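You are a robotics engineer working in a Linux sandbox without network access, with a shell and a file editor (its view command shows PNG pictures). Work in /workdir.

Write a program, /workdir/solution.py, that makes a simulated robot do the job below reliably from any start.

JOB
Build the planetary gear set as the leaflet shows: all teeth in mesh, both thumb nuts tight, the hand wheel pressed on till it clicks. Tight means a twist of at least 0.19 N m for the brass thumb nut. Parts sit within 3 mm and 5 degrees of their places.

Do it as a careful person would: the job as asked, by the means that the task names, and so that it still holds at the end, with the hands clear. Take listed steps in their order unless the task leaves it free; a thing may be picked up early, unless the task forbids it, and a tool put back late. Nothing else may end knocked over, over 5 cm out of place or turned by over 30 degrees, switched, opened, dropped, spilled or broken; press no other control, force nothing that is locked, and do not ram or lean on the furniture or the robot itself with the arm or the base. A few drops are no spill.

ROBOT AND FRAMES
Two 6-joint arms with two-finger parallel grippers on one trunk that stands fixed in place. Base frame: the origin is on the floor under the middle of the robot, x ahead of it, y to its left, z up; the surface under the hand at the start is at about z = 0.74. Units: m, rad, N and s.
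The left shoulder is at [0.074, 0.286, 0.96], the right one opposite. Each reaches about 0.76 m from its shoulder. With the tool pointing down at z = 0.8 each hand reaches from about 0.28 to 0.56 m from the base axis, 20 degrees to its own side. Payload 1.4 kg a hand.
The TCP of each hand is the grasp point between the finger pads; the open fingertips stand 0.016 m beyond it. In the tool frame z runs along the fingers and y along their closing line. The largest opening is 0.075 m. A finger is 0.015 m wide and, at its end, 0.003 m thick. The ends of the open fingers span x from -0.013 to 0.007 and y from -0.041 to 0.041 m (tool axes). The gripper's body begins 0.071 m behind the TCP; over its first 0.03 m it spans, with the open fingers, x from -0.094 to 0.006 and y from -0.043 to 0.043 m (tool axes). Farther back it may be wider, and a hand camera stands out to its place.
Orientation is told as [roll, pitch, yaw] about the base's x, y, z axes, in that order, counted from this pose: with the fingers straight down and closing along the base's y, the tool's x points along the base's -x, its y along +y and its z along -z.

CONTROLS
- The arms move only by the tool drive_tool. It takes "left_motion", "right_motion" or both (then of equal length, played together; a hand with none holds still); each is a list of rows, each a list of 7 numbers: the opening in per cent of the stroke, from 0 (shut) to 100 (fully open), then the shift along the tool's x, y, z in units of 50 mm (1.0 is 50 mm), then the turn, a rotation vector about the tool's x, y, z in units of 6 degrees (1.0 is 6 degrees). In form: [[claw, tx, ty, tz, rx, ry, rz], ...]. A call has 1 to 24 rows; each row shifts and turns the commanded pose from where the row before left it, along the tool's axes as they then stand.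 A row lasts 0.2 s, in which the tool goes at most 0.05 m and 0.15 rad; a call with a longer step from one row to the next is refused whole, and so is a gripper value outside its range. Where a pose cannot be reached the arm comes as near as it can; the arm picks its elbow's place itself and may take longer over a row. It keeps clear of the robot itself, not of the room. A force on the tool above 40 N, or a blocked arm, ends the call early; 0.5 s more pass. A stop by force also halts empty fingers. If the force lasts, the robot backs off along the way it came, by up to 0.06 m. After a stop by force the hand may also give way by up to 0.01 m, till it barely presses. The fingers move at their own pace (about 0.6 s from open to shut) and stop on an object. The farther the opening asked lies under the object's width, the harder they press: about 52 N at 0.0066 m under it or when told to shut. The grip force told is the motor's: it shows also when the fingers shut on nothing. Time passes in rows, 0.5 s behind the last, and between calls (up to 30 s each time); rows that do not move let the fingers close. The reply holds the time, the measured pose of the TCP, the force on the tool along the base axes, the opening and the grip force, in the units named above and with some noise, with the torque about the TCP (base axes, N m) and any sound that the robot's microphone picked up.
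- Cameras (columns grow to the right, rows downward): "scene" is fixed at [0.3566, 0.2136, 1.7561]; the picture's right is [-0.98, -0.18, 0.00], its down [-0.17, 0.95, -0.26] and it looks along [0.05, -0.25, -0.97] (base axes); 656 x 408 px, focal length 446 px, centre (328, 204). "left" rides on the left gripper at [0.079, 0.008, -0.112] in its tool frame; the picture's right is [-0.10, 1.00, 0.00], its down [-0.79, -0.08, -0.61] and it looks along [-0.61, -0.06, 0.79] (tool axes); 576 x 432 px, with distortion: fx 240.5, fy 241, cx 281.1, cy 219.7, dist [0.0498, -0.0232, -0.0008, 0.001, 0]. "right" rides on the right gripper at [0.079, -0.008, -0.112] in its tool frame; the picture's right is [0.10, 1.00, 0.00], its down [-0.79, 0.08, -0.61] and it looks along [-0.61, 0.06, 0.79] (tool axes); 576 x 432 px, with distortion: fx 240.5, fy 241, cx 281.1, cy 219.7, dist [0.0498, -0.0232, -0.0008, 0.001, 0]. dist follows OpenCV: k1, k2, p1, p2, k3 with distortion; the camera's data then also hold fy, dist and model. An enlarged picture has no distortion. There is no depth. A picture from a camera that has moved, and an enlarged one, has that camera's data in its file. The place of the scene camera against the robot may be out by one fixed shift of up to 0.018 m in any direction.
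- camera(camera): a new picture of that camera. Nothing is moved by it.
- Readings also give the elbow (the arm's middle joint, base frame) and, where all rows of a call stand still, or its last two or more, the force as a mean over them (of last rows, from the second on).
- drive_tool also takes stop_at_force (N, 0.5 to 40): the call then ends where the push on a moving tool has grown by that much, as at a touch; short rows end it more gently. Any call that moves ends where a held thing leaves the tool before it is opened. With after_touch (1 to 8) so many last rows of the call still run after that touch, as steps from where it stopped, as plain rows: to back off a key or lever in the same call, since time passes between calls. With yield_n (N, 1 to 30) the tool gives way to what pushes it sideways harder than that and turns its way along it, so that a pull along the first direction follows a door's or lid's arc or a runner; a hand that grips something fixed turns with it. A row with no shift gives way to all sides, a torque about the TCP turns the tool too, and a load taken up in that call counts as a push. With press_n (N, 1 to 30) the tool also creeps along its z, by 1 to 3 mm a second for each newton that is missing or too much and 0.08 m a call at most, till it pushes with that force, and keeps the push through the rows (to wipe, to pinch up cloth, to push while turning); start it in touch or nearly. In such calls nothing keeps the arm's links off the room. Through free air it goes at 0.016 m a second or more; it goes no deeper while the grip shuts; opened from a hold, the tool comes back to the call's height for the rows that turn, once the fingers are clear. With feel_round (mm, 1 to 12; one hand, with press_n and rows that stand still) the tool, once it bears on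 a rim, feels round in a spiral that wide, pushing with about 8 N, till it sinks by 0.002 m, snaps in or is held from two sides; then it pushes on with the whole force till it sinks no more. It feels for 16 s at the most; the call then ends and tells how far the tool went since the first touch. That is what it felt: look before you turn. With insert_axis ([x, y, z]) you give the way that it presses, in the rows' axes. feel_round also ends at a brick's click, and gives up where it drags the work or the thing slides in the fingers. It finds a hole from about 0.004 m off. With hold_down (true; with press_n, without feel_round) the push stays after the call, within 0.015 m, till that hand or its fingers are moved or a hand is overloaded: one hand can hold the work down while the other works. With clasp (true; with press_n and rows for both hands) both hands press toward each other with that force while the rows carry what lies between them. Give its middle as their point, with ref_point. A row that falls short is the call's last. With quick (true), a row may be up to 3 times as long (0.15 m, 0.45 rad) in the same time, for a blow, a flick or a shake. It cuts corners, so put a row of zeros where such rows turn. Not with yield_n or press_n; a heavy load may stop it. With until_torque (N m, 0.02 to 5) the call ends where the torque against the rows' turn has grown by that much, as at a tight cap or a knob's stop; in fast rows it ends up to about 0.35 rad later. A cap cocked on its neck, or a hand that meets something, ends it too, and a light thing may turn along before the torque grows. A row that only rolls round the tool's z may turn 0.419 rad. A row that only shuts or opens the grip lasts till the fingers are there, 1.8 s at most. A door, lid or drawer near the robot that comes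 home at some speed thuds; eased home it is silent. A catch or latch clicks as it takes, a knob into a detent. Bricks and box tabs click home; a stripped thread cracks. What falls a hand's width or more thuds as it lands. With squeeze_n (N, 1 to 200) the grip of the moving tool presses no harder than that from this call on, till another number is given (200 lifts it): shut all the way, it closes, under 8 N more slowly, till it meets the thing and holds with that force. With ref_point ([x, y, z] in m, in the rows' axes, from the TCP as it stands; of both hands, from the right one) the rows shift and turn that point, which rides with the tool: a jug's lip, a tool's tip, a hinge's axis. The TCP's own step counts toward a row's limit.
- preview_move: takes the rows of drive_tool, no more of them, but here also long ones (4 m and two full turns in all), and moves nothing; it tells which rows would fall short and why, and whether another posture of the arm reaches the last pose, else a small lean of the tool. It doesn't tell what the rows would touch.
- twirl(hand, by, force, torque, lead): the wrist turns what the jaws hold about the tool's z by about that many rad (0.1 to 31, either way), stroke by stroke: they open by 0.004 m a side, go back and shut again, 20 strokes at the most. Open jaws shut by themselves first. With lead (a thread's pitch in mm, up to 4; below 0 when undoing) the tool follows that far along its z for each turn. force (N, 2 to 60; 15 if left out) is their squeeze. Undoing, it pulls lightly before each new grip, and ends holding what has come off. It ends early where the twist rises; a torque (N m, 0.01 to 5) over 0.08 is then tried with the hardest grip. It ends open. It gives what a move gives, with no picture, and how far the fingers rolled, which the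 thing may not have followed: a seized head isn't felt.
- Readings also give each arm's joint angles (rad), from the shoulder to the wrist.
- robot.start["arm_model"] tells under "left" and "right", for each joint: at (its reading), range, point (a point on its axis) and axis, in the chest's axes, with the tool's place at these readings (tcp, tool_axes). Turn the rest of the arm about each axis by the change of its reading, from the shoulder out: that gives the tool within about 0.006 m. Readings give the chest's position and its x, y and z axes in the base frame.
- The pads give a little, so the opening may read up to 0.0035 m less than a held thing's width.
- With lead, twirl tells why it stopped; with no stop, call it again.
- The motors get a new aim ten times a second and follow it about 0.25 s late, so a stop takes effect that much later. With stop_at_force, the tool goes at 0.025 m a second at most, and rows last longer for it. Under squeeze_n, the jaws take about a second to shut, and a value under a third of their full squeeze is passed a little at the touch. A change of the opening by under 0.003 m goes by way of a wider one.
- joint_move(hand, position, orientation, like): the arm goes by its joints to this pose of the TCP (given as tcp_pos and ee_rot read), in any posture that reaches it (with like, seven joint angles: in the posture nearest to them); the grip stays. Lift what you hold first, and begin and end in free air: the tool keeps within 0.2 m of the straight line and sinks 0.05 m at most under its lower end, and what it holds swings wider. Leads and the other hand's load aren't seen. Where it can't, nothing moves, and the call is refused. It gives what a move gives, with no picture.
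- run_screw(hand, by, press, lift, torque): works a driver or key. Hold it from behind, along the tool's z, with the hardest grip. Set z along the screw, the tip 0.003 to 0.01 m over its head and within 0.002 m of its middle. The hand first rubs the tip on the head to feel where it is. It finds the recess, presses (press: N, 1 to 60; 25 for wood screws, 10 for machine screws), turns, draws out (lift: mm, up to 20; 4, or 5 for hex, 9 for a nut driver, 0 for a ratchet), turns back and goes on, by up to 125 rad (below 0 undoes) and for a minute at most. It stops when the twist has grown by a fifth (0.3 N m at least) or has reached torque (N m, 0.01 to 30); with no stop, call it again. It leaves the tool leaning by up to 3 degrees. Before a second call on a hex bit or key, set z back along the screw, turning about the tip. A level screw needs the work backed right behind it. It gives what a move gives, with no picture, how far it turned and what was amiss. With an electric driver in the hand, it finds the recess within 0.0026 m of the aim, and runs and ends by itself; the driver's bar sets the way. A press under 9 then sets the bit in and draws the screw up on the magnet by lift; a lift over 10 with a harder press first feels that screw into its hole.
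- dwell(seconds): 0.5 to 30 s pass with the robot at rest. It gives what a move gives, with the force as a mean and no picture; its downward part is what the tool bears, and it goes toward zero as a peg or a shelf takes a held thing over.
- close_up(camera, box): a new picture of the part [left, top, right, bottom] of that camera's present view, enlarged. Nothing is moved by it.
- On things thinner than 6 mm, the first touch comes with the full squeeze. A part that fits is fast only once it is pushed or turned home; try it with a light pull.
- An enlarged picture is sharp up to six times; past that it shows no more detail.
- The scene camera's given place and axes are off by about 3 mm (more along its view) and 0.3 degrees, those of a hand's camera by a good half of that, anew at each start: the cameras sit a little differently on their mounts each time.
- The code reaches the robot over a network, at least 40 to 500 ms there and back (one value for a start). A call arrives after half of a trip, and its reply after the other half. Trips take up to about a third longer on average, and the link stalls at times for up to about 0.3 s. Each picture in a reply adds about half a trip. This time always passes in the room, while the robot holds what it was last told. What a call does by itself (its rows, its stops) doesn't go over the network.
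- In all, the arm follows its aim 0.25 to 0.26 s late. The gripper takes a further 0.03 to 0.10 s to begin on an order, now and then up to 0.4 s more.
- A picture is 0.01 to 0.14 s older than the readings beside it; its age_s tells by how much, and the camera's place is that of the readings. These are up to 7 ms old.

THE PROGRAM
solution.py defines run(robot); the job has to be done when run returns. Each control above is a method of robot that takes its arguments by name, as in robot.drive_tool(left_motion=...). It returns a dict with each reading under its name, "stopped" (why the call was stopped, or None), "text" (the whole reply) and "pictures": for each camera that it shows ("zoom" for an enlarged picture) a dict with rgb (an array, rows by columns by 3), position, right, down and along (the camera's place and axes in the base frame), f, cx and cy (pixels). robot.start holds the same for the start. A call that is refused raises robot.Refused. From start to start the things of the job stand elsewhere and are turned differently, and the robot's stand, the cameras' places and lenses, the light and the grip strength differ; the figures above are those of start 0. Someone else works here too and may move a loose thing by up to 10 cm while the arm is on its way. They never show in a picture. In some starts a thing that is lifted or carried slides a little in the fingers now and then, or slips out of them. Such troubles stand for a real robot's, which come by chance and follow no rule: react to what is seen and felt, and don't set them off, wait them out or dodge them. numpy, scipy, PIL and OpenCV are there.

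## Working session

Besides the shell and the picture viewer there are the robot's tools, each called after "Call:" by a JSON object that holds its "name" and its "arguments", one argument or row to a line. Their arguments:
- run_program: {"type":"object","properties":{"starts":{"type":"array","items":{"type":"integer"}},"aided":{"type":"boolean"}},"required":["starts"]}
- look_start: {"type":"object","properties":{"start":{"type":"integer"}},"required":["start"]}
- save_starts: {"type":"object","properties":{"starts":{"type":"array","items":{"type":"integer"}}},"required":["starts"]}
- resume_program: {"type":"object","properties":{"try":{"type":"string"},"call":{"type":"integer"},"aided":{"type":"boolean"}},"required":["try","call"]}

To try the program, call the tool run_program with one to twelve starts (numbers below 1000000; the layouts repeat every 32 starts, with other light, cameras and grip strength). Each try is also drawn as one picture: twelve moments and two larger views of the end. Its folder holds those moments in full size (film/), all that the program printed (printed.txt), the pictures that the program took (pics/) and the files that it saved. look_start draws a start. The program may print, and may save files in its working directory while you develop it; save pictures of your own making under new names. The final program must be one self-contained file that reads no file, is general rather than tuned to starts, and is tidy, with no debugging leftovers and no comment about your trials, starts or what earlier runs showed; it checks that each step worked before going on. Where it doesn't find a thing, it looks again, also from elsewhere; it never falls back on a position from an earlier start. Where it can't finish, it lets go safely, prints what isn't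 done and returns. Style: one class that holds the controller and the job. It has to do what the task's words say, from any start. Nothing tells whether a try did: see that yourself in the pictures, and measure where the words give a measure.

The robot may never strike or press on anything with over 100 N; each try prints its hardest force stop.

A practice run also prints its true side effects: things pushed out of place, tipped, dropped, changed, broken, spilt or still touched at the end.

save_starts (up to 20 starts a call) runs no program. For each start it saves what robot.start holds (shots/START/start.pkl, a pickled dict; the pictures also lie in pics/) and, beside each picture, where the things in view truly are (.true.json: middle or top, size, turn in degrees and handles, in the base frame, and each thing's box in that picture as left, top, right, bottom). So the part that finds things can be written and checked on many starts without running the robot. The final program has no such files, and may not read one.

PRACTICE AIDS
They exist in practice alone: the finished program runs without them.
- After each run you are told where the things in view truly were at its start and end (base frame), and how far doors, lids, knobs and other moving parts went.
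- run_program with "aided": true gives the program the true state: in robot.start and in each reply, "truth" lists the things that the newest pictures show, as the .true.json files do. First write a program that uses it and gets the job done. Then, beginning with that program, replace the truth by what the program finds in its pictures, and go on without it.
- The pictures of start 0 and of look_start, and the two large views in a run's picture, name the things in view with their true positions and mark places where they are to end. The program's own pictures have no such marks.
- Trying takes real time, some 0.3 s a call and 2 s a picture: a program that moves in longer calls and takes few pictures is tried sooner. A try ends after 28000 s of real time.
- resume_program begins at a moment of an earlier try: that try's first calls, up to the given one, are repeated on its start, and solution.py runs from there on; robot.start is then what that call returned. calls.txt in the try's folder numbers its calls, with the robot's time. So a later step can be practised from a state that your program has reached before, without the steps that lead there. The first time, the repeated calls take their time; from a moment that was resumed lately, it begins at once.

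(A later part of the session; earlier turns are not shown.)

```bash
cd /workdir; sed -n 421,811p src/c_job.py
```

```text
        outline = np.vstack([outline, outline / 2, outline * 0])
        spots = []
        for x, y, a in itertools.product(np.arange(0.2, 0.62, 0.02), np.arange(-0.54, 0.55, 0.02),
                                         [0] if k.outline.round else np.arange(0, 180, 22.5) * DEG):
            T = spin(a, [x, y, TABLE])
            clearance = lookup(space, apply(T, outline)).min()
            if clearance > 0.018:
                far = min(radius(arm, T) for arm in self.arms)
                spots.append((gap(T, self.plate.pose) + 0.3 * gap(T, part.pose) + 3 * max(0, far - 0.44)
                              - 3 * min(clearance, 0.045), T))
        options = []
        for rank, T in sorted(spots, key=lambda s: s[0]):
            if any(gap(T, o[2]) < 0.03 for o in options if k.outline.round):
                continue
            there = self.holds(k, [T], obstacles, keys=sources)
            first = self.pair(k, sources, there)
            second = first if onward is None else first and self.pair(k, self.holds(k, [T], obstacles, keys=onward), onward)
            if first:
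                options.append((20 * rank + first.cost + (second.cost if second else 100), there, T))
            if sum(o[0] < 100 for o in options) >= 5 or len(options) > 80:
                break
        if not options:
            raise RuntimeError(f"there is no free place that the {k.name} can be taken to")
        return min(options, key=lambda o: o[0])[1]

    # ------------------------------------------------------------ handling parts

    def pick(self, part, targets):
        """Grips and lifts a part in a way that suits one of the targets. Returns the plan."""
        k, plan = part.kind, None
        for _ in range(4):
            old, plan = plan, self.pair(k, self.sources(part, targets), targets)
            if plan is None:
                raise RuntimeError(f"the {k.name} cannot be gripped as it lies")
            arm, T = plan.arm, plan.source @ plan.grasp
            if old and old.arm is arm and gap(T, self.where(arm)) < 0.012 and turn_between(T, self.where(arm)) < 0.5:
                break
            arm.opening = STROKE
            self.travel(arm, self.aloft(arm, T))
            try:
                self.see_part(arm, part, 0.025)
            except RuntimeError:
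                self.doubted.append(part)
                raise
        part.pose = plan.source
        arm.opening = plan.width + 0.012
        self.drive(arm, [self.aloft(arm, T)], rest=2)
        self.drive(arm, [raised(T, 0.012)], pace=0.02, rest=1)
        self.see_part(arm, part, 0.006)
        self.settle(arm, part.pose @ plan.grasp)
        self.set_jaws(arm, 0)
        if abs(self.width(arm) - plan.width) > 4 * MM:
            raise RuntimeError(f"the fingers did not close on the {k.name}")
        arm.load = Record(kind=k, pose=inv(self.where(arm)) @ part.pose, width=self.width(arm), key=plan.key)
        self.loose = [p for p in self.loose if p is not part]
        self.drive(arm, [raised(self.where(arm), 0.02)], pace=0.007, rest=1)
        self.see_load(arm)
        return plan

    def lower(self, arm, T, depth, wiggle=True):
        """Lowers the tool gently to T. From depth above it on, the load is in touch. Returns the height left."""
        lead = self.lead(arm)
        height = self.where(arm)[2, 3] - T[2, 3]
        aim, wiggles = min(height, depth + 3 * MM), 0
        while aim > -4 * MM:
            aim = max(aim - 8 * MM, -4 * MM)
            self.drive(arm, [raised(T, aim)], lead, pace=0.002)
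            while (height := self.where(arm)[2, 3] - T[2, 3]) > max(aim + 3.5 * MM, 1.2 * MM):
                if wiggles == 3 or not wiggle:
                    return height
                wiggles += 1
                circle = [pose([*polar((1.5 + wiggles) * MM, a)[0], aim - 2 * MM]) @ T
                          for a in np.arange(12) * math.pi / 6]
                self.drive(arm, circle + [raised(T, aim - 2 * MM)], lead)
        return height

    def release(self, arm):
        self.relax(arm)
        self.set_jaws(arm, arm.load.width + 0.011)
        arm.load = None
        self.drive(arm, [self.aloft(arm, self.where(arm), TRANSIT - 0.008)], pace=0.012, rest=2)

    def put_down(self, arm, place):
        """Sets the load down on the table."""
        self.travel(arm, self.aloft(arm, place @ inv(arm.load.pose)))
        self.see_load(arm)
        T = place @ inv(arm.load.pose)
        self.drive(arm, [raised(T, 0.008)], pace=0.02)
        self.lower(arm, raised(T, -2 * MM), 0.008, wiggle=False)
        self.loose.append(Record(kind=arm.load.kind, pose=place))
        self.release(arm)

    def set_aside(self, part, keep_out=(), onward=None):
        plan = self.pick(part, self.free_spot(part, self.sources(part), keep_out, onward))
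        self.put_down(plan.arm, plan.target)

    def unload(self, arm):
        """Puts down what a failed step has left in the hand."""
        part, = self.held(arm)
        spots = self.free_spot(part, {arm.load.key: (0, part.pose)}, onward=self.seat_holds(part.kind))
        self.put_down(arm, spots[arm.load.key][1])

    def align(self, arm, seat):
        """Brings the load just above its seat. Returns the tool's pose for the seated part."""
        k = arm.load.kind
        self.travel(arm, self.aloft(arm, self.plate.pose @ seat @ inv(arm.load.pose)))
        for look in range(4):
            self.see_load(arm)
            T = self.see_plate(arm).pose @ seat @ inv(arm.load.pose)
            above = raised(T, k.entry + 3 * MM)
            here = self.where(arm)
            if look and gap(here, T) < 0.8 * MM and turn_between(here, T) < DEG:
                break
            if here[2, 3] > above[2, 3] + 6 * MM:
                self.drive(arm, [raised(T, here[2, 3] - T[2, 3]), raised(above, 4 * MM)], pace=0.015)
            self.settle(arm, above)
        return T

    def insert(self, arm, seat):
        """Puts the load on its seat, and leaves it gripped."""
        k = arm.load.kind
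        for _ in range(3):
            T = self.align(arm, seat)
            if self.lower(arm, raised(T, k.proud), k.entry - k.proud) < 1.5 * MM:
                return
            self.drive(arm, [raised(T, k.entry + 0.01)], pace=0.006)
        raise RuntimeError(f"the {k.name} does not go on")

    def fit_part(self, k):
        """Takes one part of a kind to its place, or nearer to it."""
        if not any(p.kind is k for p in self.loose):
            self.look_from_above()
        parts = sorted((p for p in self.loose if p.kind is k), key=lambda p: -p.score)
        if not parts:
            raise RuntimeError(f"no {k.name} is to be found")
        targets = self.seat_holds(k)
        if not targets:
            raise RuntimeError(f"the place of the {k.name} is out of reach")
        plans = [(plan.cost, i) for i, p in enumerate(parts) if (plan := self.pair(k, self.sources(p, targets), targets))]
        if not plans:
            movable = [p for p in parts if self.sources(p)]
            if k is BRIDGE and not movable:
                self.hook_bridge(parts[0])
            else:
                self.set_aside((movable or parts)[0], onward=targets)
            return
        plate = self.plate.pose
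        plan = self.pick(parts[min(plans)[1]], targets)
        seat = inv(plate) @ plan.target
        clicks = self.clicks
        self.insert(plan.arm, seat)
        if k is WHEEL:
            self.press_home(plan.arm, clicks)
        self.release(plan.arm)
        self.fitted.append(Record(kind=k, pose=raised(seat, k.proud * (k is NUT)), seat=seat, home=k is not NUT))
        self.check_fitted(plan.arm)

    def check_fitted(self, arm):
        """Looks that the newest part sits in its place, and notes how the gears stand."""
        plate = self.see_plate(arm)
        parts = self.on_plate(plate)
        view = self.hand_view(arm, np.vstack([corners(p.kind.solids, p.pose) for p in parts]), 0.004)
        for part, known in zip(parts, self.fitted):
            others = [p for p in parts if p is not part]
            seen = fit(view, part.kind, part.pose, (0.5, 0.5, 1, 0.5, 0.5, 3), others)
            D = inv(part.pose) @ seen.pose
            print("   check", part.kind.name, round(seen.share, 2), seen.count, (D[:3, 3] / MM).round(1), (rotvec(D) / DEG).round(1))
            if seen.share > 0.6 and seen.count > 60 and part.kind in (SUN, PLANET):
                known.pose = known.pose @ spin(heading(D))

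    # ------------------------------------------------------------ fastening

    def arc(self, arm, nut):
        """The tool's poses for one clockwise stroke round a nut."""
        circle = [self.plate.pose @ nut.pose @ spin(a) @ grasp(NUT.handles[0][0], 0) for a in np.arange(46) * math.tau / 46]
        return sorted((T for T in circle if reaches(arm, T)), key=lambda T: -joints_for(arm, T)[5])[:24]

    def torque(self, arm):
        """The clockwise twist that the hand keeps up."""
        return np.mean([self.call("dwell", seconds=0.5)[arm.name + "_moment"][2] for _ in range(3)])

    def stroke(self, arm, nut, steps):
        """Turns the gripped nut clockwise, slowly once it draws up. Returns whether it is tight."""
        axis, start = pose((self.plate.pose @ nut.pose)[:3, 3]), self.where(arm)

        def turned(angle):
            return axis @ spin(-angle, [0, 0, -PITCH * angle / math.tau]) @ inv(axis) @ start

        end, tight = steps * 0.135, False
        reply = self.drive(arm, [turned(a) for a in np.linspace(0, end, steps + 1)], push=3, until_torque=0.1)
        angle = wrap(heading(start) - heading(self.where(arm)) - end / 2) + end / 2
        if reply["stopped"] or reply[arm.name + "_moment"][2] > 0.1:
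            while angle < end and not tight:
                twist_read = self.state[arm.name + "_moment"][2]
                angle = min(end, angle + (0.12 if twist_read < TIGHT / 2 else 0.05))
                reply = self.drive(arm, [turned(angle)], push=3 + 15 * max(twist_read, 0))
                tight = reply[arm.name + "_moment"][2] > TIGHT - 0.03 and self.torque(arm) > TIGHT
                print("    creep", round(angle, 2), reply[arm.name + "_moment"], reply[arm.name + "_contact_force"])
        nut.pose[2, 3] = max(nut.seat[2, 3], nut.pose[2, 3] - PITCH * angle / math.tau)
        return tight

    def tighten(self, nut):
        """Runs a nut down its post, stroke by stroke, till it is tight."""
        arm = min(self.arms, key=lambda arm: radius(arm, self.plate.pose @ nut.pose))
        width = NUT.handles[0][1]
        arm.opening = width + 0.01
        self.travel(arm, self.aloft(arm, self.arc(arm, nut)[0]))
        self.see_plate(arm)
        self.drive(arm, [raised(self.arc(arm, nut)[0], 0.012)], pace=0.01, rest=1)
        for _ in range(18):
            self.see_plate(arm)
            arc = self.arc(arm, nut)
            self.settle(arm, arc[0])
            self.set_jaws(arm, 0)
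            if abs(self.width(arm) - width) > 4 * MM:
                raise RuntimeError("the fingers did not close on the thumb nut")
            tight = self.stroke(arm, nut, len(arc) - 1)
            self.relax(arm)
            self.set_jaws(arm, width + 0.01)
            if tight:
                nut.home, nut.pose = True, nut.seat
                self.drive(arm, [self.aloft(arm, self.where(arm))], pace=0.012, rest=2)
                self.check_fitted(arm)
                return
            self.drive(arm, arc[::-1], rest=1)
        raise RuntimeError("the thumb nut does not tighten")

    def press_home(self, arm, clicks):
        """Presses the gripped hand wheel down till one more click has been heard."""
        for push in (5, 10, 15, 20, 25):
            self.drive(arm, [self.where(arm)], push=push, pace=0.004, rest=1)
            if self.clicks > clicks and push >= 10:
                return
        raise RuntimeError("the hand wheel does not click")

    # ------------------------------------------------------------ bringing things within reach

    def strain(self, T):
        """How far beyond the arms' easy reach a plate at T lies."""
        posts = np.array([[radius(arm, T @ seat) for arm in self.arms] for seat in NUT.seats])
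        middle = np.array([radius(arm, T) for arm in self.arms])
        return (8 * np.maximum(posts.min(1) - 0.45, 0).sum() + 1.5 * np.maximum(middle - 0.45, 0).sum()
                + np.maximum(posts - 0.53, 0).sum())

    def sweep(self, goal):
        """The plate at steps along its straight way to the goal."""
        T = self.plate.pose
        return [Record(kind=PLATE, pose=pose(p, T[:3, :3])) for p in np.linspace(T[:3, 3], goal[:3, 3], 7)]

    def in_the_way(self, goal, margin):
        ways = np.array([inv(step.pose) for step in self.sweep(goal)[1:]])
        found = []
        for part in self.loose:
            P = corners(part.kind.solids[:1], part.pose)[::2]
            P = np.einsum("nij,kj->nki", ways[:, :3, :3], P) + ways[:, None, :3, 3]
            if inside(PLATE.solids[0], P * [1, 1, 0], margin).any():
                found.append(part)
        return found

    def work_place(self):
        """The best place for the plate: in easy reach, well on the table, and with little in the way."""
        T = self.plate.pose
        best = self.strain(T) - 0.03, T
        for x, y in itertools.product(np.arange(0.3, 0.52, 0.01), np.arange(-0.2, 0.2, 0.01)):
            goal = pose([x, y, TABLE], T[:3, :3])
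            cost = self.strain(goal) + 0.3 * gap(goal, T)
            if cost < best[0] and lookup(self.room, corners(PLATE.solids[:1], goal)).min() > 0.012:
                cost += 0.04 * len(self.in_the_way(goal, 0.02))
                best = min(best, (cost, goal), key=lambda b: b[0])
        return best[1]

    def bring_plate(self):
        """One step toward having the plate within easy reach. Returns whether it is there."""
        goal = self.work_place()
        distance = gap(goal, self.plate.pose)
        if distance < 0.018:
            return True
        blockers = self.in_the_way(goal, 0.012)
        if blockers:
            self.set_aside(min(blockers, key=lambda p: p.kind.radius), self.sweep(goal))
        else:
            self.drag(self.plate, PLATE, (goal - self.plate.pose)[:3, 3] * min(1, 0.11 / distance))
        return False

    def hook_bridge(self, bridge):
        """Draws a bridge that cannot be gripped to the nearest place where it can."""
        others = self.things(bridge)
        obstacles = self.obstacles(others)
        space = np.minimum(distances(footprints(others)), self.room)
        outline = corners(BRIDGE.solids, bridge.pose)
        hooks = self.holds(HOOK, [bridge.pose], obstacles, turned=False)
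        options = []
        for length, angle in itertools.product(np.arange(0.03, 0.22, 0.02), np.arange(0, 360, 15) * DEG):
            shift = np.r_[polar(length, angle)[0], 0]
            clearances = [lookup(space, outline + shift * t).min() for t in np.linspace(0, 1, 12)]
            if min(clearances) >= min(clearances[0], 0.005) and clearances[-1] > 0.012:
                goal = pose(shift) @ bridge.pose
                grips = self.holds(BRIDGE, [goal], obstacles)
                if grips and self.holds(HOOK, [goal], obstacles, keys=hooks, turned=False):
                    options.append((30 * length + min(cost for cost, _ in grips.values()), shift))
        if not options:
            raise RuntimeError("the bridge cannot be drawn within reach")
        self.drag(bridge, HOOK, min(options, key=lambda o: o[0])[1])

    def drag(self, thing, k, shift):
        """Slides the plate by one of its pins, or the bridge by its hole."""
        def look():
            return self.see_plate(arm) if k is PLATE else self.see_part(arm, thing, 0.025)

        for _ in range(2):
            ends = [thing, Record(kind=k, pose=pose(shift) @ thing.pose)]
            plan = self.pair(k, *(self.holds(k, [p.pose], self.obstacles(self.things(thing) + [p] * (k is PLATE)),
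                                             turned=False) for p in ends))
            if plan is None:
                raise RuntimeError(f"the {k.name} cannot be got hold of")
            arm = plan.arm
            arm.opening = STROKE
            self.travel(arm, self.aloft(arm, thing.pose @ plan.grasp))
            look()
            T = thing.pose @ plan.grasp
            if gap(T, self.where(arm)) < 0.015:
                break
        opening = arm.opening = plan.width + 0.012 * (k is PLATE)
        self.drive(arm, [self.aloft(arm, T)], rest=2)
        self.drive(arm, [raised(T, 0.012)], pace=0.02, rest=1)
        look()
        T = thing.pose @ plan.grasp
        self.settle(arm, T)
        self.set_jaws(arm, 0)
        if abs(self.width(arm) - plan.width) > 3 * MM:
            raise RuntimeError(f"the fingers did not get hold of the {k.name}")
        start = self.where(arm)
        self.drive(arm, [pose(shift * t) @ T for t in np.linspace(0, 1, 6)], pace=0.008)
        self.drive(arm, [pose(shift) @ T], np.clip(self.lead(arm) * [1, 1, 0], -0.015, 0.015), pace=0.008)
        self.relax(arm)
        thing.pose = pose((self.where(arm) - start)[:3, 3] * [1, 1, 0]) @ thing.pose
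        self.set_jaws(arm, opening)
        self.drive(arm, [self.aloft(arm, self.where(arm))], pace=0.015, rest=2)
        look()

    # ------------------------------------------------------------ the whole

    def step(self):
        """Does the next thing that is to be done. Returns whether the gear set is finished."""
        if not all(arm.errors.any() for arm in self.arms):
            self.calibrate()
            return False
        self.survey()
        slack = [p for p in self.fitted if not p.home]
        wanted = [k for k in LEAFLET_ORDER if self.open_seats(k)]
        laden = [arm for arm in self.arms if arm.load]
        if laden:
            self.unload(laden[0])
        elif slack:
            self.tighten(slack[0])
        elif not wanted:
            return True
        elif self.fitted or self.bring_plate():
            self.fit_part(wanted[0])
        return False

    def recover(self):
        """Gets the hands clear of the work after a step has failed."""
        for arm in self.arms:
            if not arm.parked:
                self.relax(arm)
                if arm.load is None:
                    self.set_jaws(arm, min(STROKE, self.width(arm) + 0.01))
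                self.drive(arm, [self.aloft(arm, self.where(arm))], pace=0.01)

    def attempt(self):
        try:
            return self.step()
        except (RuntimeError, self.robot.Refused) as trouble:
            print("TROUBLE:", trouble)
            self.troubles += 1
            self.recover()
            return False

    def build(self):
        for _ in range(90):
            if self.attempt():
                print("The gear set is built.")
                return
            if self.troubles > 24:
                break
        print("Not done.")


def run(robot):
    GearSetBuilder(robot).build()
```

```bash
cd /workdir; cat src/d_dev.py src/cfg.py src/mk.sh; for f in dev/go.sh dev/ctx.sh dev/log.sh dev/show.py dev/vw.py dev/sub.py dev/plan.py; do echo "== $f"; cat $f; done; ls dev; df -h /workdir
```

```text
# ======================================================================== DEV
import json as _json, pickle as _pk, sys as _sys, os as _os, time as _time, traceback as _tb, glob as _glob
np.set_printoptions(precision=1, suppress=True, linewidth=200)
_KINDS = [PLATE] + LEAFLET_ORDER + [HOOK]
class _P(_pk.Pickler):
    def persistent_id(s, o):
        for i, k in enumerate(_KINDS):
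            if o is k: return i
class _U(_pk.Unpickler):
    def persistent_load(s, i): return _KINDS[i]
def _mm(T): return f"({T[0,3]*1e3:.1f} {T[1,3]*1e3:.1f} {T[2,3]*1e3:.1f} yaw {heading(T)/DEG:.1f} lean {lean(T)/DEG:.1f})"
_DEV = Record(truth=None, n=0, views=[], times={})
_find, _fit, _make_view = find, fit, make_view
def make_view(picture, T, cast):
    v = _make_view(picture, T, cast); v.n = _DEV.n; v.cast = cast; v.pic = {k: x for k, x in picture.items() if k != 'rgb'}; return v
def _logview(tag, view, args):
    _os.makedirs('v', exist_ok=True)
    with open(f'v/{view.n:03d}_{len(_DEV.views)}.pkl', 'wb') as f:
        _P(f).dump(dict(tag=tag, n=view.n, pic=view.pic, pose=view.pose, cast=view.cast, clear=np.packbits(view.clear > 0.5), shape=view.clear.shape, args=args))
    _DEV.views.append(0)
def find(view, thing, sigma, reach, others=()):
    r = _find(view, thing, sigma, reach, others); angles = None
    _logview('find', view, (thing, sigma, reach, angles, others, r))
    D = inv(thing.pose) @ r.pose
    print(f"   [{view.n}] {thing.kind.name} {r.share:.2f}/{r.count} d {(r.pose-thing.pose)[:3,3]*1e3} r {rotvec(D)/DEG} at {_mm(r.pose)}{_true(r)}")
    return r
def _true(r):
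    try:
        c = apply(r.pose, [0, 0, r.kind.height / 2]); L = _DEV.truth if isinstance(_DEV.truth, list) else _DEV.truth['things']
        t = min((t for t in L if r.kind.name in t['name']), key=lambda t: np.linalg.norm(c - t['centre']))
        return f" TRUE {(t['centre'] - c) * 1e3} tilt {t['tilt']}"
    except Exception: return ''
class Dev(GearSetBuilder):
    def call(self, tool, **a):
        _DEV.n += 1
        t0, c0 = _time.time(), self.state.get('clock', 0)
        r = GearSetBuilder.call(self, tool, **a)
        e = _DEV.times.setdefault(tool, [0, 0, 0]); e[0] += 1; e[1] += _time.time() - t0; e[2] += self.state.get('clock', 0) - c0
        t = r.get('text', '')
        if r.get('truth') and r.get('pictures'):
            _DEV.truth = r['truth']
            with open('truth.txt', 'a') as f: print(_json.dumps([_DEV.n, r.get('clock'), r['truth']]), file=f)
        if r.get('stopped') or any(w in t.lower() for w in ('sound', 'hear', 'click', 'thud', 'crack', 'short')): print(f"   [{_DEV.n}] !! {r.get('stopped')} | {[l for l in t.splitlines() if not l.startswith(('left_', 'right_', 'clock', 'chest'))]}")
        return r
    def save(self):
        with open(f'state_{_DEV.n:04d}.pkl', 'wb') as f:
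            d = {k: v for k, v in self.__dict__.items() if k not in ('robot',)}
            d['state'] = {k: v for k, v in d['state'].items() if k != 'pictures'}
            d['room'] = None if self.room is None else self.room.astype(np.float16)
            _P(f).dump(d)
    @classmethod
    def load(cls, robot, path):
        self = cls.__new__(cls); self.__dict__.update(_U(open(path, 'rb')).load()); self.robot = robot
        if self.room is not None: self.room = self.room.astype(np.float32)
        _DEV.n = int(path[-8:-4]); return self
def _trace(name, show=lambda s, r, *a, **k: ''):
    f = getattr(GearSetBuilder, name)
    def g(self, *a, **k):
        t0 = _time.process_time(); n0 = _DEV.n
        r = f(self, *a, **k)
        print(f"[{n0}-{_DEV.n}] {name} {show(self, r, *a, **k)} cpu {_time.process_time()-t0:.1f}", flush=True); return r
    setattr(Dev, name, g)
_trace('survey', lambda s, r: _mm(s.plate.pose) + ' ' + ' '.join(f"{p.kind.name[:2]}({p.pose[0,3]*1e3:.0f},{p.pose[1,3]*1e3:.0f}|{p.score:.2f})" for p in s.loose))
_trace('calibrate_arm', lambda s, r, a: f"{a.name} base {a.errors[:3]*1e3} {a.errors[3:6]/DEG} q {a.errors[6:12]/DEG} sag {a.errors[12:15]/DEG} cam {a.errors[15:18]*1e3} {a.errors[18:]/DEG}")
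_trace('pick', lambda s, r, p, t: f"{p.kind.name} {r.arm.name} tilt {180-lean(r.grasp)/DEG:.0f} cost {r.cost:.1f} w {s.width(r.arm)*1e3:.1f}")
_trace('settle', lambda s, r, a, T, **k: f"err {(s.where(a)-T)[:3,3]*1e3} {turn_between(s.where(a),T)/DEG:.1f} lead {s.lead(a)*1e3}")
_trace('lower', lambda s, r, a, T, *x, **k: f"left {r*1e3:.1f} err {(s.where(a)-T)[:3,3]*1e3} {turn_between(s.where(a),T)/DEG:.1f} lead {s.lead(a)*1e3} F {s.state[a.name+'_contact_force']}")
_trace('stroke', lambda s, r, a, n, k: f"{r} z {(s.where(a)-s.plate.pose@n.seat)[2,3]*1e3:.1f} est {(n.pose-n.seat)[2,3]*1e3:.1f} M {s.state[a.name+'_moment']} F {s.state[a.name+'_contact_force']}")
_trace('work_place', lambda s, r: _mm(r) + f" strain {s.strain(r):.2f}")
_trace('free_spot', lambda s, r, p, *a, **k: p.kind.name + ' ' + _mm(next(iter(r.values()))[1]))
_trace('drag', lambda s, r, t, k, d: f"{k.name} {d*1e3} {_mm(t.pose)}")
def run(robot):
    out, _sys.stdout = _sys.stdout, open('log.txt', 'w', buffering=1)
    cfg = {}
    exec(open('/workdir/src/cfg.py').read(), globals(), cfg)
    d = Dev.load(robot, cfg['STATE']) if cfg.get('STATE') else Dev(robot)
    t0 = _time.time()
    try: cfg['main'](d)
    except Exception: _tb.print_exc(file=_sys.stdout); raise
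    finally: _sys.stdout = out; print('fitted', len(d.fitted), 'troubles', d.troubles, 'MB', __import__('resource').getrusage(0).ru_maxrss // 1024, 'TIMES', {k: np.round(v).tolist() for k, v in _DEV.times.items()}, 'cpu', round(_time.process_time()), 'wall', round(_time.time() - t0), _time.strftime('%H:%M:%S', _time.gmtime(t0)))
STATE=None
def main(d):
    d.troubles=0
    for i in range(70):
        d.save(); print('STATE',_DEV.n,'t',d.state['clock'],_time.strftime('%H:%M:%S'))
        if _time.time()>1797952424: print('OUT OF TIME'); break
        try:
            if d.attempt(): print('FINISHED'); break
        except Exception:
            _tb.print_exc(file=_sys.stdout); d.troubles+=3
        if d.troubles>=8: break
    d.save(); print('STATE',_DEV.n,'t',d.state['clock'])
cd /workdir/src; cat a_base.py b_vision.py c_job.py > final.py; if [ "$1" = final ]; then cp final.py ../solution.py; else cat final.py d_dev.py > ../solution.py; fi; python3 -c "import ast;ast.parse(open('../solution.py').read())"
== dev/go.sh
#!/bin/sh
# go.sh RUN:START CALL STEPS MAXTROUBLES MINUTES
if [ "$1" = 0 ]; then S=None; else S="'/workdir/runs/$(printf %03d ${1%%:*})_start${1##*:}/state_$(printf %04d $2).pkl'"; fi
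cat > /workdir/src/cfg.py <<EOT
STATE=$S
def main(d):
    d.troubles=0
    for i in range($3):
        d.save(); print('STATE',_DEV.n,'t',d.state['clock'],_time.strftime('%H:%M:%S'))
        if _time.time()>$(( $(date +%s) + 60*${5:-70} )): print('OUT OF TIME'); break
        try:
            if d.attempt(): print('FINISHED'); break
        except Exception:
            _tb.print_exc(file=_sys.stdout); d.troubles+=3
        if d.troubles>=${4:-4}: break
    d.save(); print('STATE',_DEV.n,'t',d.state['clock'])
EOT
sh /workdir/src/mk.sh
== dev/ctx.sh
#!/bin/sh
# ctx.sh RUN START FROM TO : log lines between two call numbers
awk -v a=$3 -v b=$4 '{ if (match($0,/\[[0-9]+/) && RSTART<6) n=substr($0,RSTART+1,RLENGTH-1)+0; if (n>=a && n<=b) print }' /workdir/runs/$(printf %03d $1)_start$2/log.txt | sed 's/ cpu .*//; s/ joints allow.*//' | cut -c1-${5:-175}
== dev/log.sh
#!/bin/sh
# log.sh RUN START : condensed log
d=/workdir/runs/$(printf %03d $1)_start$2; f=$d/log.txt; [ -f $f ] || f=$d/printed.txt
grep -v -E "^   \[[0-9]+\] .* (0\.[789]|1\.0)[0-9]/|survey|settle|^STATE|check .* (0\.[789]|1\.0|0\.0 0)|   END" $f | sed 's/ cpu .*//' | cut -c1-${3:-170}
== dev/show.py
"""show.py COLS SCALE run:start/call[.k] ..."""
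import sys; sys.path.insert(0,'/workdir/dev')
from vw import *
cols,scale=int(sys.argv[1]),float(sys.argv[2]); ims=[]; labs=[]
for a in sys.argv[3:]:
    run,_,c=a.partition('/'); c,_,k=c.partition('.'); v,(thing,sigma,reach,angles,others,r)=load(run,c,int(k or 0))
    ims.append(overlay(v,r.kind.solids,r.pose,scale,others)); labs.append(f'{a} {r.share:.2f}/{r.count}')
mont(ims,'/workdir/pics/m.png',cols,1.0,labs)
== dev/vw.py
import sys, glob, json, pickle, os
sys.path.insert(0,'/workdir/dev')
from mont import mont
exec(open('/workdir/src/a_base.py').read()+open('/workdir/src/b_vision.py').read()+open('/workdir/src/c_job.py').read())
np.set_printoptions(precision=1, suppress=True, linewidth=200)
KINDS=[PLATE]+LEAFLET_ORDER+[HOOK]
class U(pickle.Unpickler):
    def persistent_load(s,i): return KINDS[i]
def rundir(run):
    r,_,s=str(run).partition(':'); return glob.glob(f'/workdir/runs/{int(r):03d}_start{s or "*"}')[0]
_idx={}
def picture(run,pic):
    d=rundir(run)
    if d not in _idx: _idx[d]=[(f,json.load(open(f))) for f in sorted(glob.glob(d+'/pics/*_zoom.json'))]
    def dist(j): return abs(j['cx']-pic['cx'])+abs(j['cy']-pic['cy'])+abs(j['f']-pic['f'])+1e4*np.abs(np.array(j['position'])-pic['position']).sum()+1e4*np.abs(np.array(j['right'])-pic['right']).sum()+100*abs(j.get('age_s',0)-pic.get('age_s',0))
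    f,j=min(_idx[d],key=lambda a:dist(a[1]))
    return cv2.imread(f[:-4]+'png')[...,::-1].copy()
def load(run,call,k=0):
    f=sorted(glob.glob(f'{rundir(run)}/v/{int(call):03d}_*.pkl'),key=lambda f:int(f.split('_')[-1][:-4]))[k]
    d=U(open(f,'rb')).load()
    rgb=picture(run,d['pic'])
    v=make_view({**d['pic'],'rgb':rgb},d['pose'],d['cast']); v.rgb=rgb
    v.clear=np.unpackbits(d['clear'])[:d['shape'][0]*d['shape'][1]].reshape(d['shape']).astype(np.float32)
    return v,d['args']
def state(run,n):
    s=GearSetBuilder.__new__(GearSetBuilder); s.__dict__.update(U(open(f'{rundir(run)}/state_{int(n):04d}.pkl','rb')).load())
    if s.room is not None: s.room=s.room.astype(np.float32)
    return s
def overlay(view,solids,T,scale=1.0,others=(),o=None,reach=0.4,mask=None):
    if o is None:
        o=cv2.resize(cv2.cvtColor(view.rgb,cv2.COLOR_RGB2BGR),None,fx=scale,fy=scale,interpolation=cv2.INTER_CUBIC)
        cs,_=cv2.findContours(np.uint8(cv2.resize(view.clear,None,fx=scale,fy=scale)<0.5),cv2.RETR_LIST,cv2.CHAIN_APPROX_SIMPLE); cv2.drawContours(o,cs,-1,(0,255,255),1)
    m=measure(view,solids,T,reach*MM,mask,others)
    if m is None: return o
    for q,f,d,sc in zip(m.uv,m.found,m.miss,m.scale):
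        cv2.circle(o,tuple(np.int32(((q+0.5)*scale-0.5)*16)),12,(255,255,255) if (f>0.1 and abs(d)<2.2*np.hypot(1e-4,0.35/sc)) else (255,0,255),-1,16,4)
    return o
def mm(T): return f"({T[0,3]*1e3:.1f} {T[1,3]*1e3:.1f} {T[2,3]*1e3:.1f} yaw {heading(T)/DEG:.1f} lean {lean(T)/DEG:.1f})"
def shape_fit(views,Ts,make,g,free,reaches=(0.8,0.6,0.5,0.4,0.4),others=None,sig=(5,5,0.05,0.1,0.1,10),Gs=None):
    g=dict(g); Ts=list(Ts); n=len(views); T0=list(Gs or Ts); others=others or [()]*n
    K=1/(np.array(sig)*np.repeat([MM,DEG],3))**2
    for reach in reaches:
        model=make(g); alts=[make({**g,k:g[k]+0.001}) for k in free]; D=[]
        for v,T,G,o in zip(views,Ts,T0,others):
            m=measure(v,model,T,reach*MM,None,o); eye=apply(inv(T),v.pose[:3,3]); P=contour(model,eye)[0]
            idx=np.array([np.argmin(((P-p)**2).sum(1)) for p in m.P])
            B=np.array([((Pa[idx]-m.P)*m.normal).sum(1)/0.001 if len(Pa:=contour(a,eye)[0])==len(P) else 0*m.miss for a in alts]).T
            b=inv(T)@G; D.append((np.c_[m.normal,np.cross(m.P,m.normal),B],m,np.r_[b[:3,3],rotvec(b)]))
        x=np.zeros(6*n+len(free))
        for it in range(6):
            H=np.diag(np.r_[np.tile(K,n),np.ones(len(free))*4.]); bb=np.r_[np.concatenate([K*d[2] for d in D]),np.zeros(len(free))]; rs=[]
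            for i,(J,m,_) in enumerate(D):
                I=np.r_[6*i:6*i+6,6*n:len(x)]; r=m.miss-J@x[I]
                w=m.found*m.weight/(1+(r/(0.5*reach*MM))**2)**2/(1e-4)**2/8; rs.append(np.abs(r[m.found>0.3]))
                H[np.ix_(I,I)]+=J.T@(J*w[:,None]); bb[I]+=J.T@(w*m.miss)
            x=np.linalg.solve(H,bb)
        Ts=[T@twist(x[6*i:6*i+6]) for i,T in enumerate(Ts)]
        for k,v in zip(free,x[6*n:]): g[k]+=v
    sd=np.sqrt(np.diag(np.linalg.inv(H)))[6*n:]
    print('median res mm',np.round(np.median(np.concatenate(rs))*1e3,3),' '.join(f'{k}={g[k]:.2f}({s:.2f})' for k,s in zip(free,sd)))
    return Ts,g
def on_table(v,T,z=TABLE):
    e=v.pose[:3,3]; p=T[:3,3]; return level(pose(e+(p-e)*(z-e[2])/(p[2]-e[2]),T[:3,:3]))
if __name__=='__main__':
    run,cols,scale=sys.argv[1],int(sys.argv[2]),float(sys.argv[3]); ims=[]; labs=[]
    for a in sys.argv[4:]:
        c,_,k=a.partition('.'); v,(thing,sigma,reach,angles,others,r)=load(run,c,int(k or 0))
        ims.append(overlay(v,r.kind.solids,r.pose,scale,others)); labs.append(f'{a} {r.share:.2f}/{r.count}')
    mont(ims,'/workdir/pics/m.png',cols,1.0,labs)
== dev/sub.py
def sub(f,a,b,n=1):
    s=open(f).read(); assert s.count(a)>=1,(f,a); assert n!=1 or s.count(a)==1,('many',f,a); open(f,'w').write(s.replace(a,b))
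A,B,C,D=['/workdir/src/%s.py'%n for n in('a_base','b_vision','c_job','d_dev')]
== dev/plan.py
"""Offline check of the planner: ideal arms, true places, no pictures."""
import sys; sys.path.insert(0,'/workdir/dev')
from vw import *
import vw, time, traceback
NAMES={'gear plate':PLATE,'sun gear':SUN,'planet gear':PLANET,'ring gear':RING,'spacer sleeve':SLEEVE,'gear bridge':BRIDGE,'brass thumb nut':NUT,'hand wheel':WHEEL}
class Rob:
    class Refused(Exception): pass
def truth(s):
    for f in glob.glob(f'/workdir/shots/{s}/pics/*scene.true.json'):
        j=json.load(open(f)); L=j if isinstance(j,list) else j.get('things',j)
    out=[Record(kind=NAMES[t['name']],pose=spin(t['yaw']*DEG,[*t['centre'][:2],TABLE]),score=1) for t in L if t['name'] in NAMES]
    for f in glob.glob(f'/workdir/shots/{s}/pics/*t.true.json'):
        j=json.load(open(f))
        for t in (j if isinstance(j,list) else j.get('things',j)):
            if t['name'] in NAMES and not any(o.kind is NAMES[t['name']] and np.hypot(*(o.pose[:2,3]-t['centre'][:2]))<0.005 for o in out):
                out.append(Record(kind=NAMES[t['name']],pose=spin(t['yaw']*DEG,[*t['centre'][:2],TABLE]),score=1))
    return out
class Sim(GearSetBuilder):
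    def __init__(self,s,verbose=False,shift=(0,0)):
        r=Rob(); r.start=pickle.load(open(f'/workdir/shots/{s}/start.pkl','rb')); super().__init__(r)
        self.verbose=verbose; self.t=0; self.pics=0; self.notes=[]; self.acts=[]
        T=truth(s)
        for t in T: t.pose[:2,3]+=shift
        self.plate,=[t for t in T if t.kind is PLATE]; self.loose=[t for t in T if t.kind is not PLATE]
        pic=r.start['pictures']['scene']; v=make_view(pic,camera_pose(pic),0); v=make_view(pic,camera_pose(pic),colour_cast(v))
        mat=cv2.morphologyEx(overhead([v],'mat',TABLE),cv2.MORPH_OPEN,disc(0.003)); mat[(MAP_POINTS[...,0]>0.8)|(MAP_POINTS[...,1]>0.58)]=0
        _,labels,boxes,_=cv2.connectedComponentsWithStats(mat)
        patches=np.isin(labels,1+np.flatnonzero(boxes[1:,4]>0.1*boxes[1:,4].max()))
        self.table=cv2.fillConvexPoly(np.zeros_like(mat),cv2.convexHull(cv2.findNonZero(np.uint8(patches))),1)
        free=self.table&(cv2.morphologyEx(mat,cv2.MORPH_CLOSE,disc(0.006))|(distances(footprints(self.things()))<0.035)|(MAP_POINTS[...,0]<0.56))
        self.room=distances(free==0); self.walls=cv2.morphologyEx(1-free,cv2.MORPH_OPEN,disc(0.02))*(MAP_POINTS[...,0]>0.56)*(np.abs(MAP_POINTS[...,1])<0.3)*cv2.dilate(self.table,disc(0.05))
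        for a in self.arms: a.errors[0]=1e-9; a.real=a.command
        for k in LEAFLET_ORDER:
            while self.missing(k)>0: self.notes.append('unlisted '+k.name); self.loose.append(Record(kind=k,pose=spin(0,[0.4,0.45-0.05*len(self.notes),TABLE]),score=1))
    def call(self,tool,**a):
        self.t+=0.6
        rep=dict(stopped=None,text='heard: snap')
        for arm in self.arms:
            rows=a.get(arm.name+'_motion')
            if rows is None: continue
            H=heights([t for t in self.things() if t is not getattr(self,'dragging',0)])
            for r in rows:
                self.t+=0.2; r=np.array(r)
                assert np.linalg.norm(r[1:4])<=(3 if a.get('quick') else 1) and np.linalg.norm(r[4:])*6*DEG<=(0.45 if a.get('quick') else 0.15)
                arm.real=arm.real@pose(r[1:4]*0.05,rot(*r[4:]*6*DEG))
                q=inverse(arm.base,arm.real)
                if ((q<JOINT_STOPS[0]-0.015)|(q>JOINT_STOPS[1]+0.015)).any(): self.notes.append(f'limit {arm.name} {q.round(2)} in {self.acts[-1:]}')
                P=apply(arm.real,np.vstack([arm.body,finger_points(self.width(arm) if arm.opening==0 else arm.opening)]))
                if (lookup(cv2.erode(self.walls,disc(0.004)),P)>0).any(): self.notes.append(f'wall {arm.name} in {self.acts[-1:]}')
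                if (lookup(STAND,P)>P[:,2]).any(): self.notes.append(f'trunk {arm.name} {(P[(lookup(STAND,P)-P[:,2]).argmax()]*1e3).round()} in {self.acts[-1:]}')
                if arm.opening and arm.load is None and (lookup(H,P)>P[:,2]+MM).any(): self.notes.append(f'hit {arm.name} {(apply(inv(arm.real),P[(lookup(H,P)-P[:,2]).argmax()])*1e3).round()} w {arm.opening*1e3:.0f} z {arm.real[2,3]*1e3:.0f} by {(lookup(H,P)-P[:,2]).max()*1e3:.0f} in {self.acts[-1:]}')
            M=arm.real[:3,:3]@DOWN
            T=arm.real if not a.get('push_') else arm.real
            rep.update({arm.name+'_tcp_pos':T[:3,3],arm.name+'_ee_rot':[math.atan2(M[2,1],M[2,2]),-math.asin(M[2,0]),heading(M)],arm.name+'_gripper_width':arm.opening or self.gripw,arm.name+'_moment':[0,0,0]})
        self.state.update(rep); self.clicks+=1; return rep
    def drive(self,arm,path,*a,push=0,**k): return super().drive(arm,path,*a,**k)
    def pair(self,*a):
        p=super().pair(*a)
        if p: self.gripw=p.width; self.last=p
        return p
    def survey(self): self.park(*self.arms); self.pics+=3; self.t+=2
    def see_plate(self,arm,reach=0.02): self.pics+=1; self.t+=0.3; return Record(kind=PLATE,pose=self.plate.pose)
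    def see_part(self,arm,part,reach): self.pics+=1; self.t+=0.3
    def see_load(self,arm): self.pics+=1; self.t+=0.3; return True
    def check_fitted(self,arm): self.pics+=2
    def look_from_above(self): pass
    def tighten(self,nut):
        self.acts.append('tighten'); self.gripw=0.026; self.n=0; super().tighten(nut)
    def stroke(self,arm,nut,steps):
        super().stroke(arm,nut,steps); self.n+=steps*0.135; return self.n>40
    def pick(self,part,targets):
        self.acts.append(part.kind.name.split()[0]); p=super().pick(part,targets); self.acts[-1]+=f':{p.arm.name[0]}{p.key[2]}'; return p
    def put_down(self,arm,place): super().put_down(arm,place); self.loose[-1].score=1; self.acts[-1]='('+self.acts[-1]+')'
    def drag(self,*a):
        self.acts.append('DRAG'+a[1].name+str((a[2][:2]*1e3).round())); self.dragging=a[0]; super().drag(*a); self.dragging=0; self.acts[-1]+=f':{self.last.arm.name[0]}{self.last.key[2]}'
def trial(s,shift=(0,0)):
    d=Sim(s,shift=shift); t0=time.process_time(); res='LOOP'
    try:
        for i in range(40):
            if d.step(): res='ok'; break
    except RuntimeError as e: res='FAIL '+str(e)
    print(s,res,f't={d.t:.0f} pics={d.pics} cpu={time.process_time()-t0:.0f}',mm(d.plate.pose),' '.join(d.acts))
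    seen=[]
    for n in d.notes:
        key=n.split()[0]+n.split(' in ')[-1]
        if key not in seen: seen.append(key); print('     ',n)
    sys.stdout.flush(); return d
if __name__=='__main__':
    for s in sys.argv[1:]: trial(int(s))
__pycache__
cal0.py
cal0_left.pkl
cal0_right.pkl
ctx.sh
dbg.py
geo.py
go.sh
kin.py
lib.py
log.sh
mont.py
plan.py
show.py
src_before_r20
stand.py
sub.py
vis.py
vw.py
Filesystem      Size  Used Avail Use% Mounted on
/dev/vda        252G  3.6G   78G   5% /
```

```bash
cd /workdir; pkill -f mem.log; python3 dev/show.py 3 1.0 20:2/350 20:5/417 20:7/319 20:10/430 20:11/327 20:9/446; sh dev/ctx.sh 20 2 325 360
```

```text
   [326] plate 0.89/273 d [ 1.  -1.1 -0.1] r [-0.3 -0.6 -0.2] at (401.1 -14.2 739.9 yaw 88.5 lean 0.7) TRUE [-5.   7.6  0.2] tilt 0
   check sun gear 0.85 283 [ 1.  -0.2  0. ] [-0.2  0.5  0.3]
   check planet gear 0.89 101 [ 0.8 -0.  -0.5] [-0.1  0.3  0. ]
   check planet gear 0.84 270 [ 1.3 -0.5 -0.2] [0.1 0.5 0.2]
   check planet gear 0.87 310 [1.3 0.1 0.2] [-0.1  0.4  0.2]
   check planet gear 0.87 286 [ 0.1 -1.  -0.1] [0.6 0.1 1. ]
STATE 327 t 465.0 14:17:36
[327-332] survey (401.1 -14.2 740.0 yaw 88.5 lean 0.0) th(431,-254|1.00) th(442,-160|1.00) ha(578,-220|0.99) br(652,29|0.85) sp(394,133|0.65) sp(463,147|0.64) ri(542,226|0.61)
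   [335] ring gear 0.94/836 d [ 4.1 10.6 -0. ] r [ 0.  -0.1 -5.3] at (546.0 236.1 740.0 yaw -5.3 lean 0.1) TRUE [-5.9  4.9  0.3] tilt 0
   [338] ring gear 0.91/746 d [ 0.1  0.1 -0.6] r [ 0.2 -0.1  0. ] at (546.1 236.2 739.4 yaw -35.3 lean 0.2) TRUE [-6.   4.8  0.9] tilt 0
[338-339] settle err [-0.3 -0.2  0.3] 0.7 lead [-1.3  1.7 -4.1]
   [342] ring gear 0.91/666 d [ 1.6 -1.8  0. ] r [ 0.2  0.  -2.1] at (545.9 233.9 754.1 yaw -37.5 lean 0.6) TRUE [-6.   6.2  0.2] tilt 1
[332-342] pick ring gear left tilt 0 cost 0.3 w 6.1
   [344] ring gear 0.91/672 d [-0.1  0.7 -0. ] r [-0.  0.  0.] at (399.9 -14.1 811.5 yaw -86.2 lean 0.7) TRUE [-6.   7.1 -0.3] tilt 1
   [345] plate 0.95/259 d [ 0.8 -0.1  0.8] r [0.  0.  0.5] at (401.9 -14.3 740.8 yaw 89.0 lean 0.1) TRUE [-5.9  7.3 -0.8] tilt 0
[346-348] settle err [ 0.1 -0.  -0.1] 0.2 lead [-0.4  3.3 -0.6]
   [349] ring gear 0.92/683 d [-0.1  0.5 -0.3] r [-0.1 -0.1  0. ] at (401.9 -13.8 768.7 yaw -85.7 lean 0.2) TRUE [-5.9  7.7  0.6] tilt 0
   [350] plate 0.65/108 d [-0.4 -6.2  0.4] r [ 0.1  0.2 -0.1] at (401.5 -20.5 740.4 yaw 89.0 lean 0.2) TRUE [-5.5 13.4 -0.4] tilt 0
[350-353] settle err [ 0.4 -1.   0. ] 0.3 lead [-2.1  2.4 -0.4]
   [354] ring gear 0.92/682 d [-0.2  0.7 -0.5] r [0. 0. 0.] at (401.8 -20.5 768.1 yaw -85.6 lean 0.3) TRUE [-4.8  8.5  1.1] tilt 0
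   [355] plate 0.28/73 d [10.8 -0.4 -1.5] r [0. 0. 8.] at (412.3 -20.9 738.5 yaw 97.0 lean 0.0) TRUE [-16.3  13.9   1.5] tilt 0
TROUBLE: the plate is not where it was
STATE 357 t 504.1 14:18:44
[357-362] survey (401.5 -20.5 740.0 yaw 89.0 lean 0.0) th(431,-254|1.00) th(442,-160|1.00) ha(578,-220|0.99) br(652,29|0.84) sp(394,133|0.64) sp(463,147|0.64)
```

View /workdir/pics/m.png

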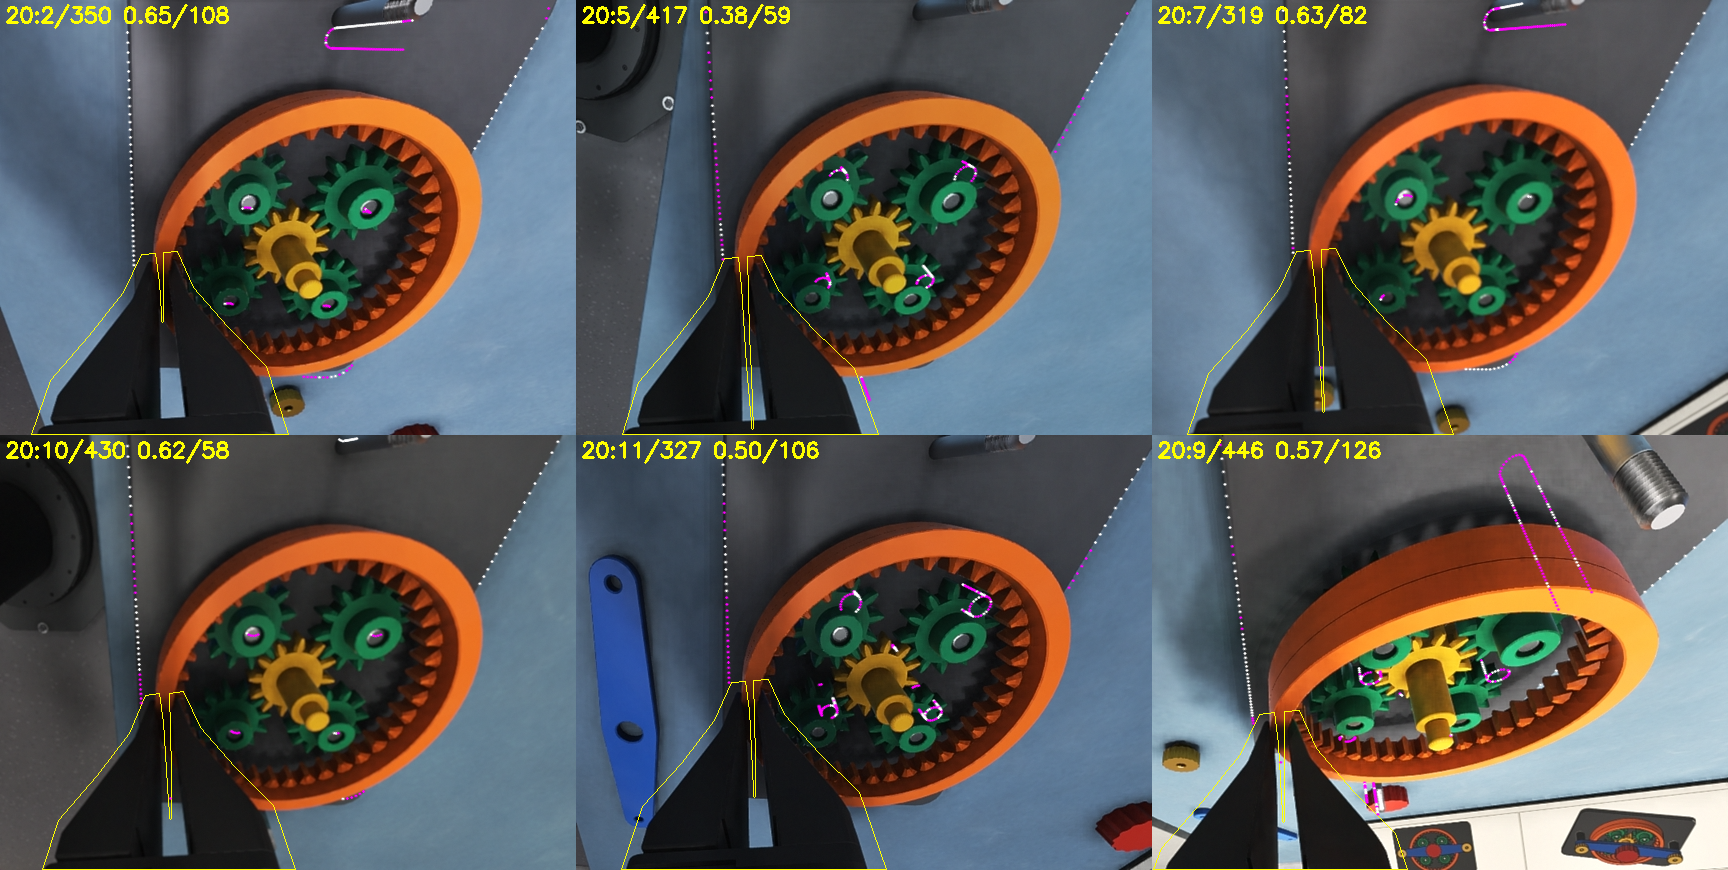

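```bash
cd /workdir; python3 dev/show.py 3 1.0 20:1/415 20:1/431 20:1/439 20:4/571 20:1/413 20:0/440 2>&1 | tail -1; sh dev/ctx.sh 20 1 400 470
```

```text
IndexError: list index out of range
   [401] spacer sleeve 0.87/111 d [-0.1  0.5 -0.1] r [ 0.  -0.2 -0. ] at (315.9 494.2 739.3 yaw 30.0 lean 0.2) TRUE [ 6.1 -1.1  0.8] tilt 0
[401-404] settle err [ 0.5 -0.5 -0.7] 0.2 lead [-0.   0.   0.6]
   [407] spacer sleeve 0.56/25 d [ 0.5  0.1 -0. ] r [ 0.2 -0.7  0. ] at (316.0 493.4 755.5 yaw 29.9 lean 0.5) TRUE [ 6.1 -0.3  0.7] tilt 0
TROUBLE: the spacer sleeve cannot be made out in the fingers
STATE 409 t 657.0 14:23:39
[409-413] survey (346.8 50.8 740.0 yaw 5.1 lean 0.0) th(567,227|1.00) ha(562,32|0.99) th(606,137|0.98) sp(360,265|0.78) br(301,218|0.77)
[413-413] free_spot spacer sleeve (300.0 160.0 740.0 yaw -30.0 lean 0.0)
   [415] spacer sleeve 0.44/24 d [1.6 0.2 0. ] r [ 0.4 -0.6  0. ] at (302.0 159.9 816.0 yaw -30.1 lean 0.6) TRUE [5.2 2.1 1.2] tilt 0
TROUBLE: the spacer sleeve cannot be made out in the fingers
STATE 417 t 669.3 14:24:02
[417-421] survey (346.8 50.8 740.0 yaw 5.1 lean 0.0) th(567,227|1.00) ha(562,32|0.99) th(606,137|0.98) sp(359,265|0.80) br(301,218|0.77)
[421-421] free_spot spacer sleeve (300.0 160.0 740.0 yaw -30.0 lean 0.0)
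   [423] spacer sleeve 0.43/24 d [1.7 0.5 0.1] r [ 0.6 -0.5 -0. ] at (301.6 160.1 816.5 yaw -30.1 lean 1.0) TRUE [4.6 1.  0.7] tilt 0
TROUBLE: the spacer sleeve cannot be made out in the fingers
STATE 425 t 683.2 14:24:28
[425-429] survey (346.8 50.8 740.0 yaw 5.1 lean 0.0) th(567,227|1.00) ha(562,32|0.99) th(606,137|0.99) sp(360,265|0.77) br(301,218|0.77)
[429-429] free_spot spacer sleeve (300.0 160.0 740.0 yaw -30.0 lean 0.0)
   [431] spacer sleeve 0.37/21 d [1.5 0.2 0.1] r [ 0.4 -0.3  0. ] at (301.7 159.7 815.8 yaw -29.9 lean 0.6) TRUE [4.5 1.4 1.4] tilt 0
TROUBLE: the spacer sleeve cannot be made out in the fingers
STATE 433 t 697.6 14:24:55
[433-437] survey (346.8 50.8 740.0 yaw 5.1 lean 0.0) th(567,227|1.00) ha(562,32|0.99) th(606,137|0.99) sp(360,265|0.77) br(301,218|0.77)
[437-437] free_spot spacer sleeve (300.0 160.0 740.0 yaw -30.0 lean 0.0)
   [439] spacer sleeve 0.34/21 d [ 3.3 -0.8  0.1] r [-1.6  0.7 -0. ] at (304.8 160.2 816.2 yaw -30.1 lean 1.7) TRUE [2.9 1.5 0.9] tilt 1
TROUBLE: the spacer sleeve cannot be made out in the fingers
STATE 441 t 712.0 14:25:22
   [442] !! stopped in row 9 (left hand): the held thing left the tool; the commanded pose is now the measured one | ["left
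TROUBLE: the left arm fell short (stopped in row 9 (left hand): the held thing left the tool; the commanded pose is now the measured one)
STATE 444 t 716.4 14:25:27
[444-448] survey (346.8 50.8 740.0 yaw 5.1 lean 0.0) th(567,227|1.00) ha(562,32|0.99) th(606,137|0.99) sp(360,265|0.79) br(301,218|0.75)
[448-448] free_spot spacer sleeve (300.0 160.0 740.0 yaw -30.0 lean 0.0)
TROUBLE: the spacer sleeve has slipped out of the fingers
STATE 452 t 730.2
```

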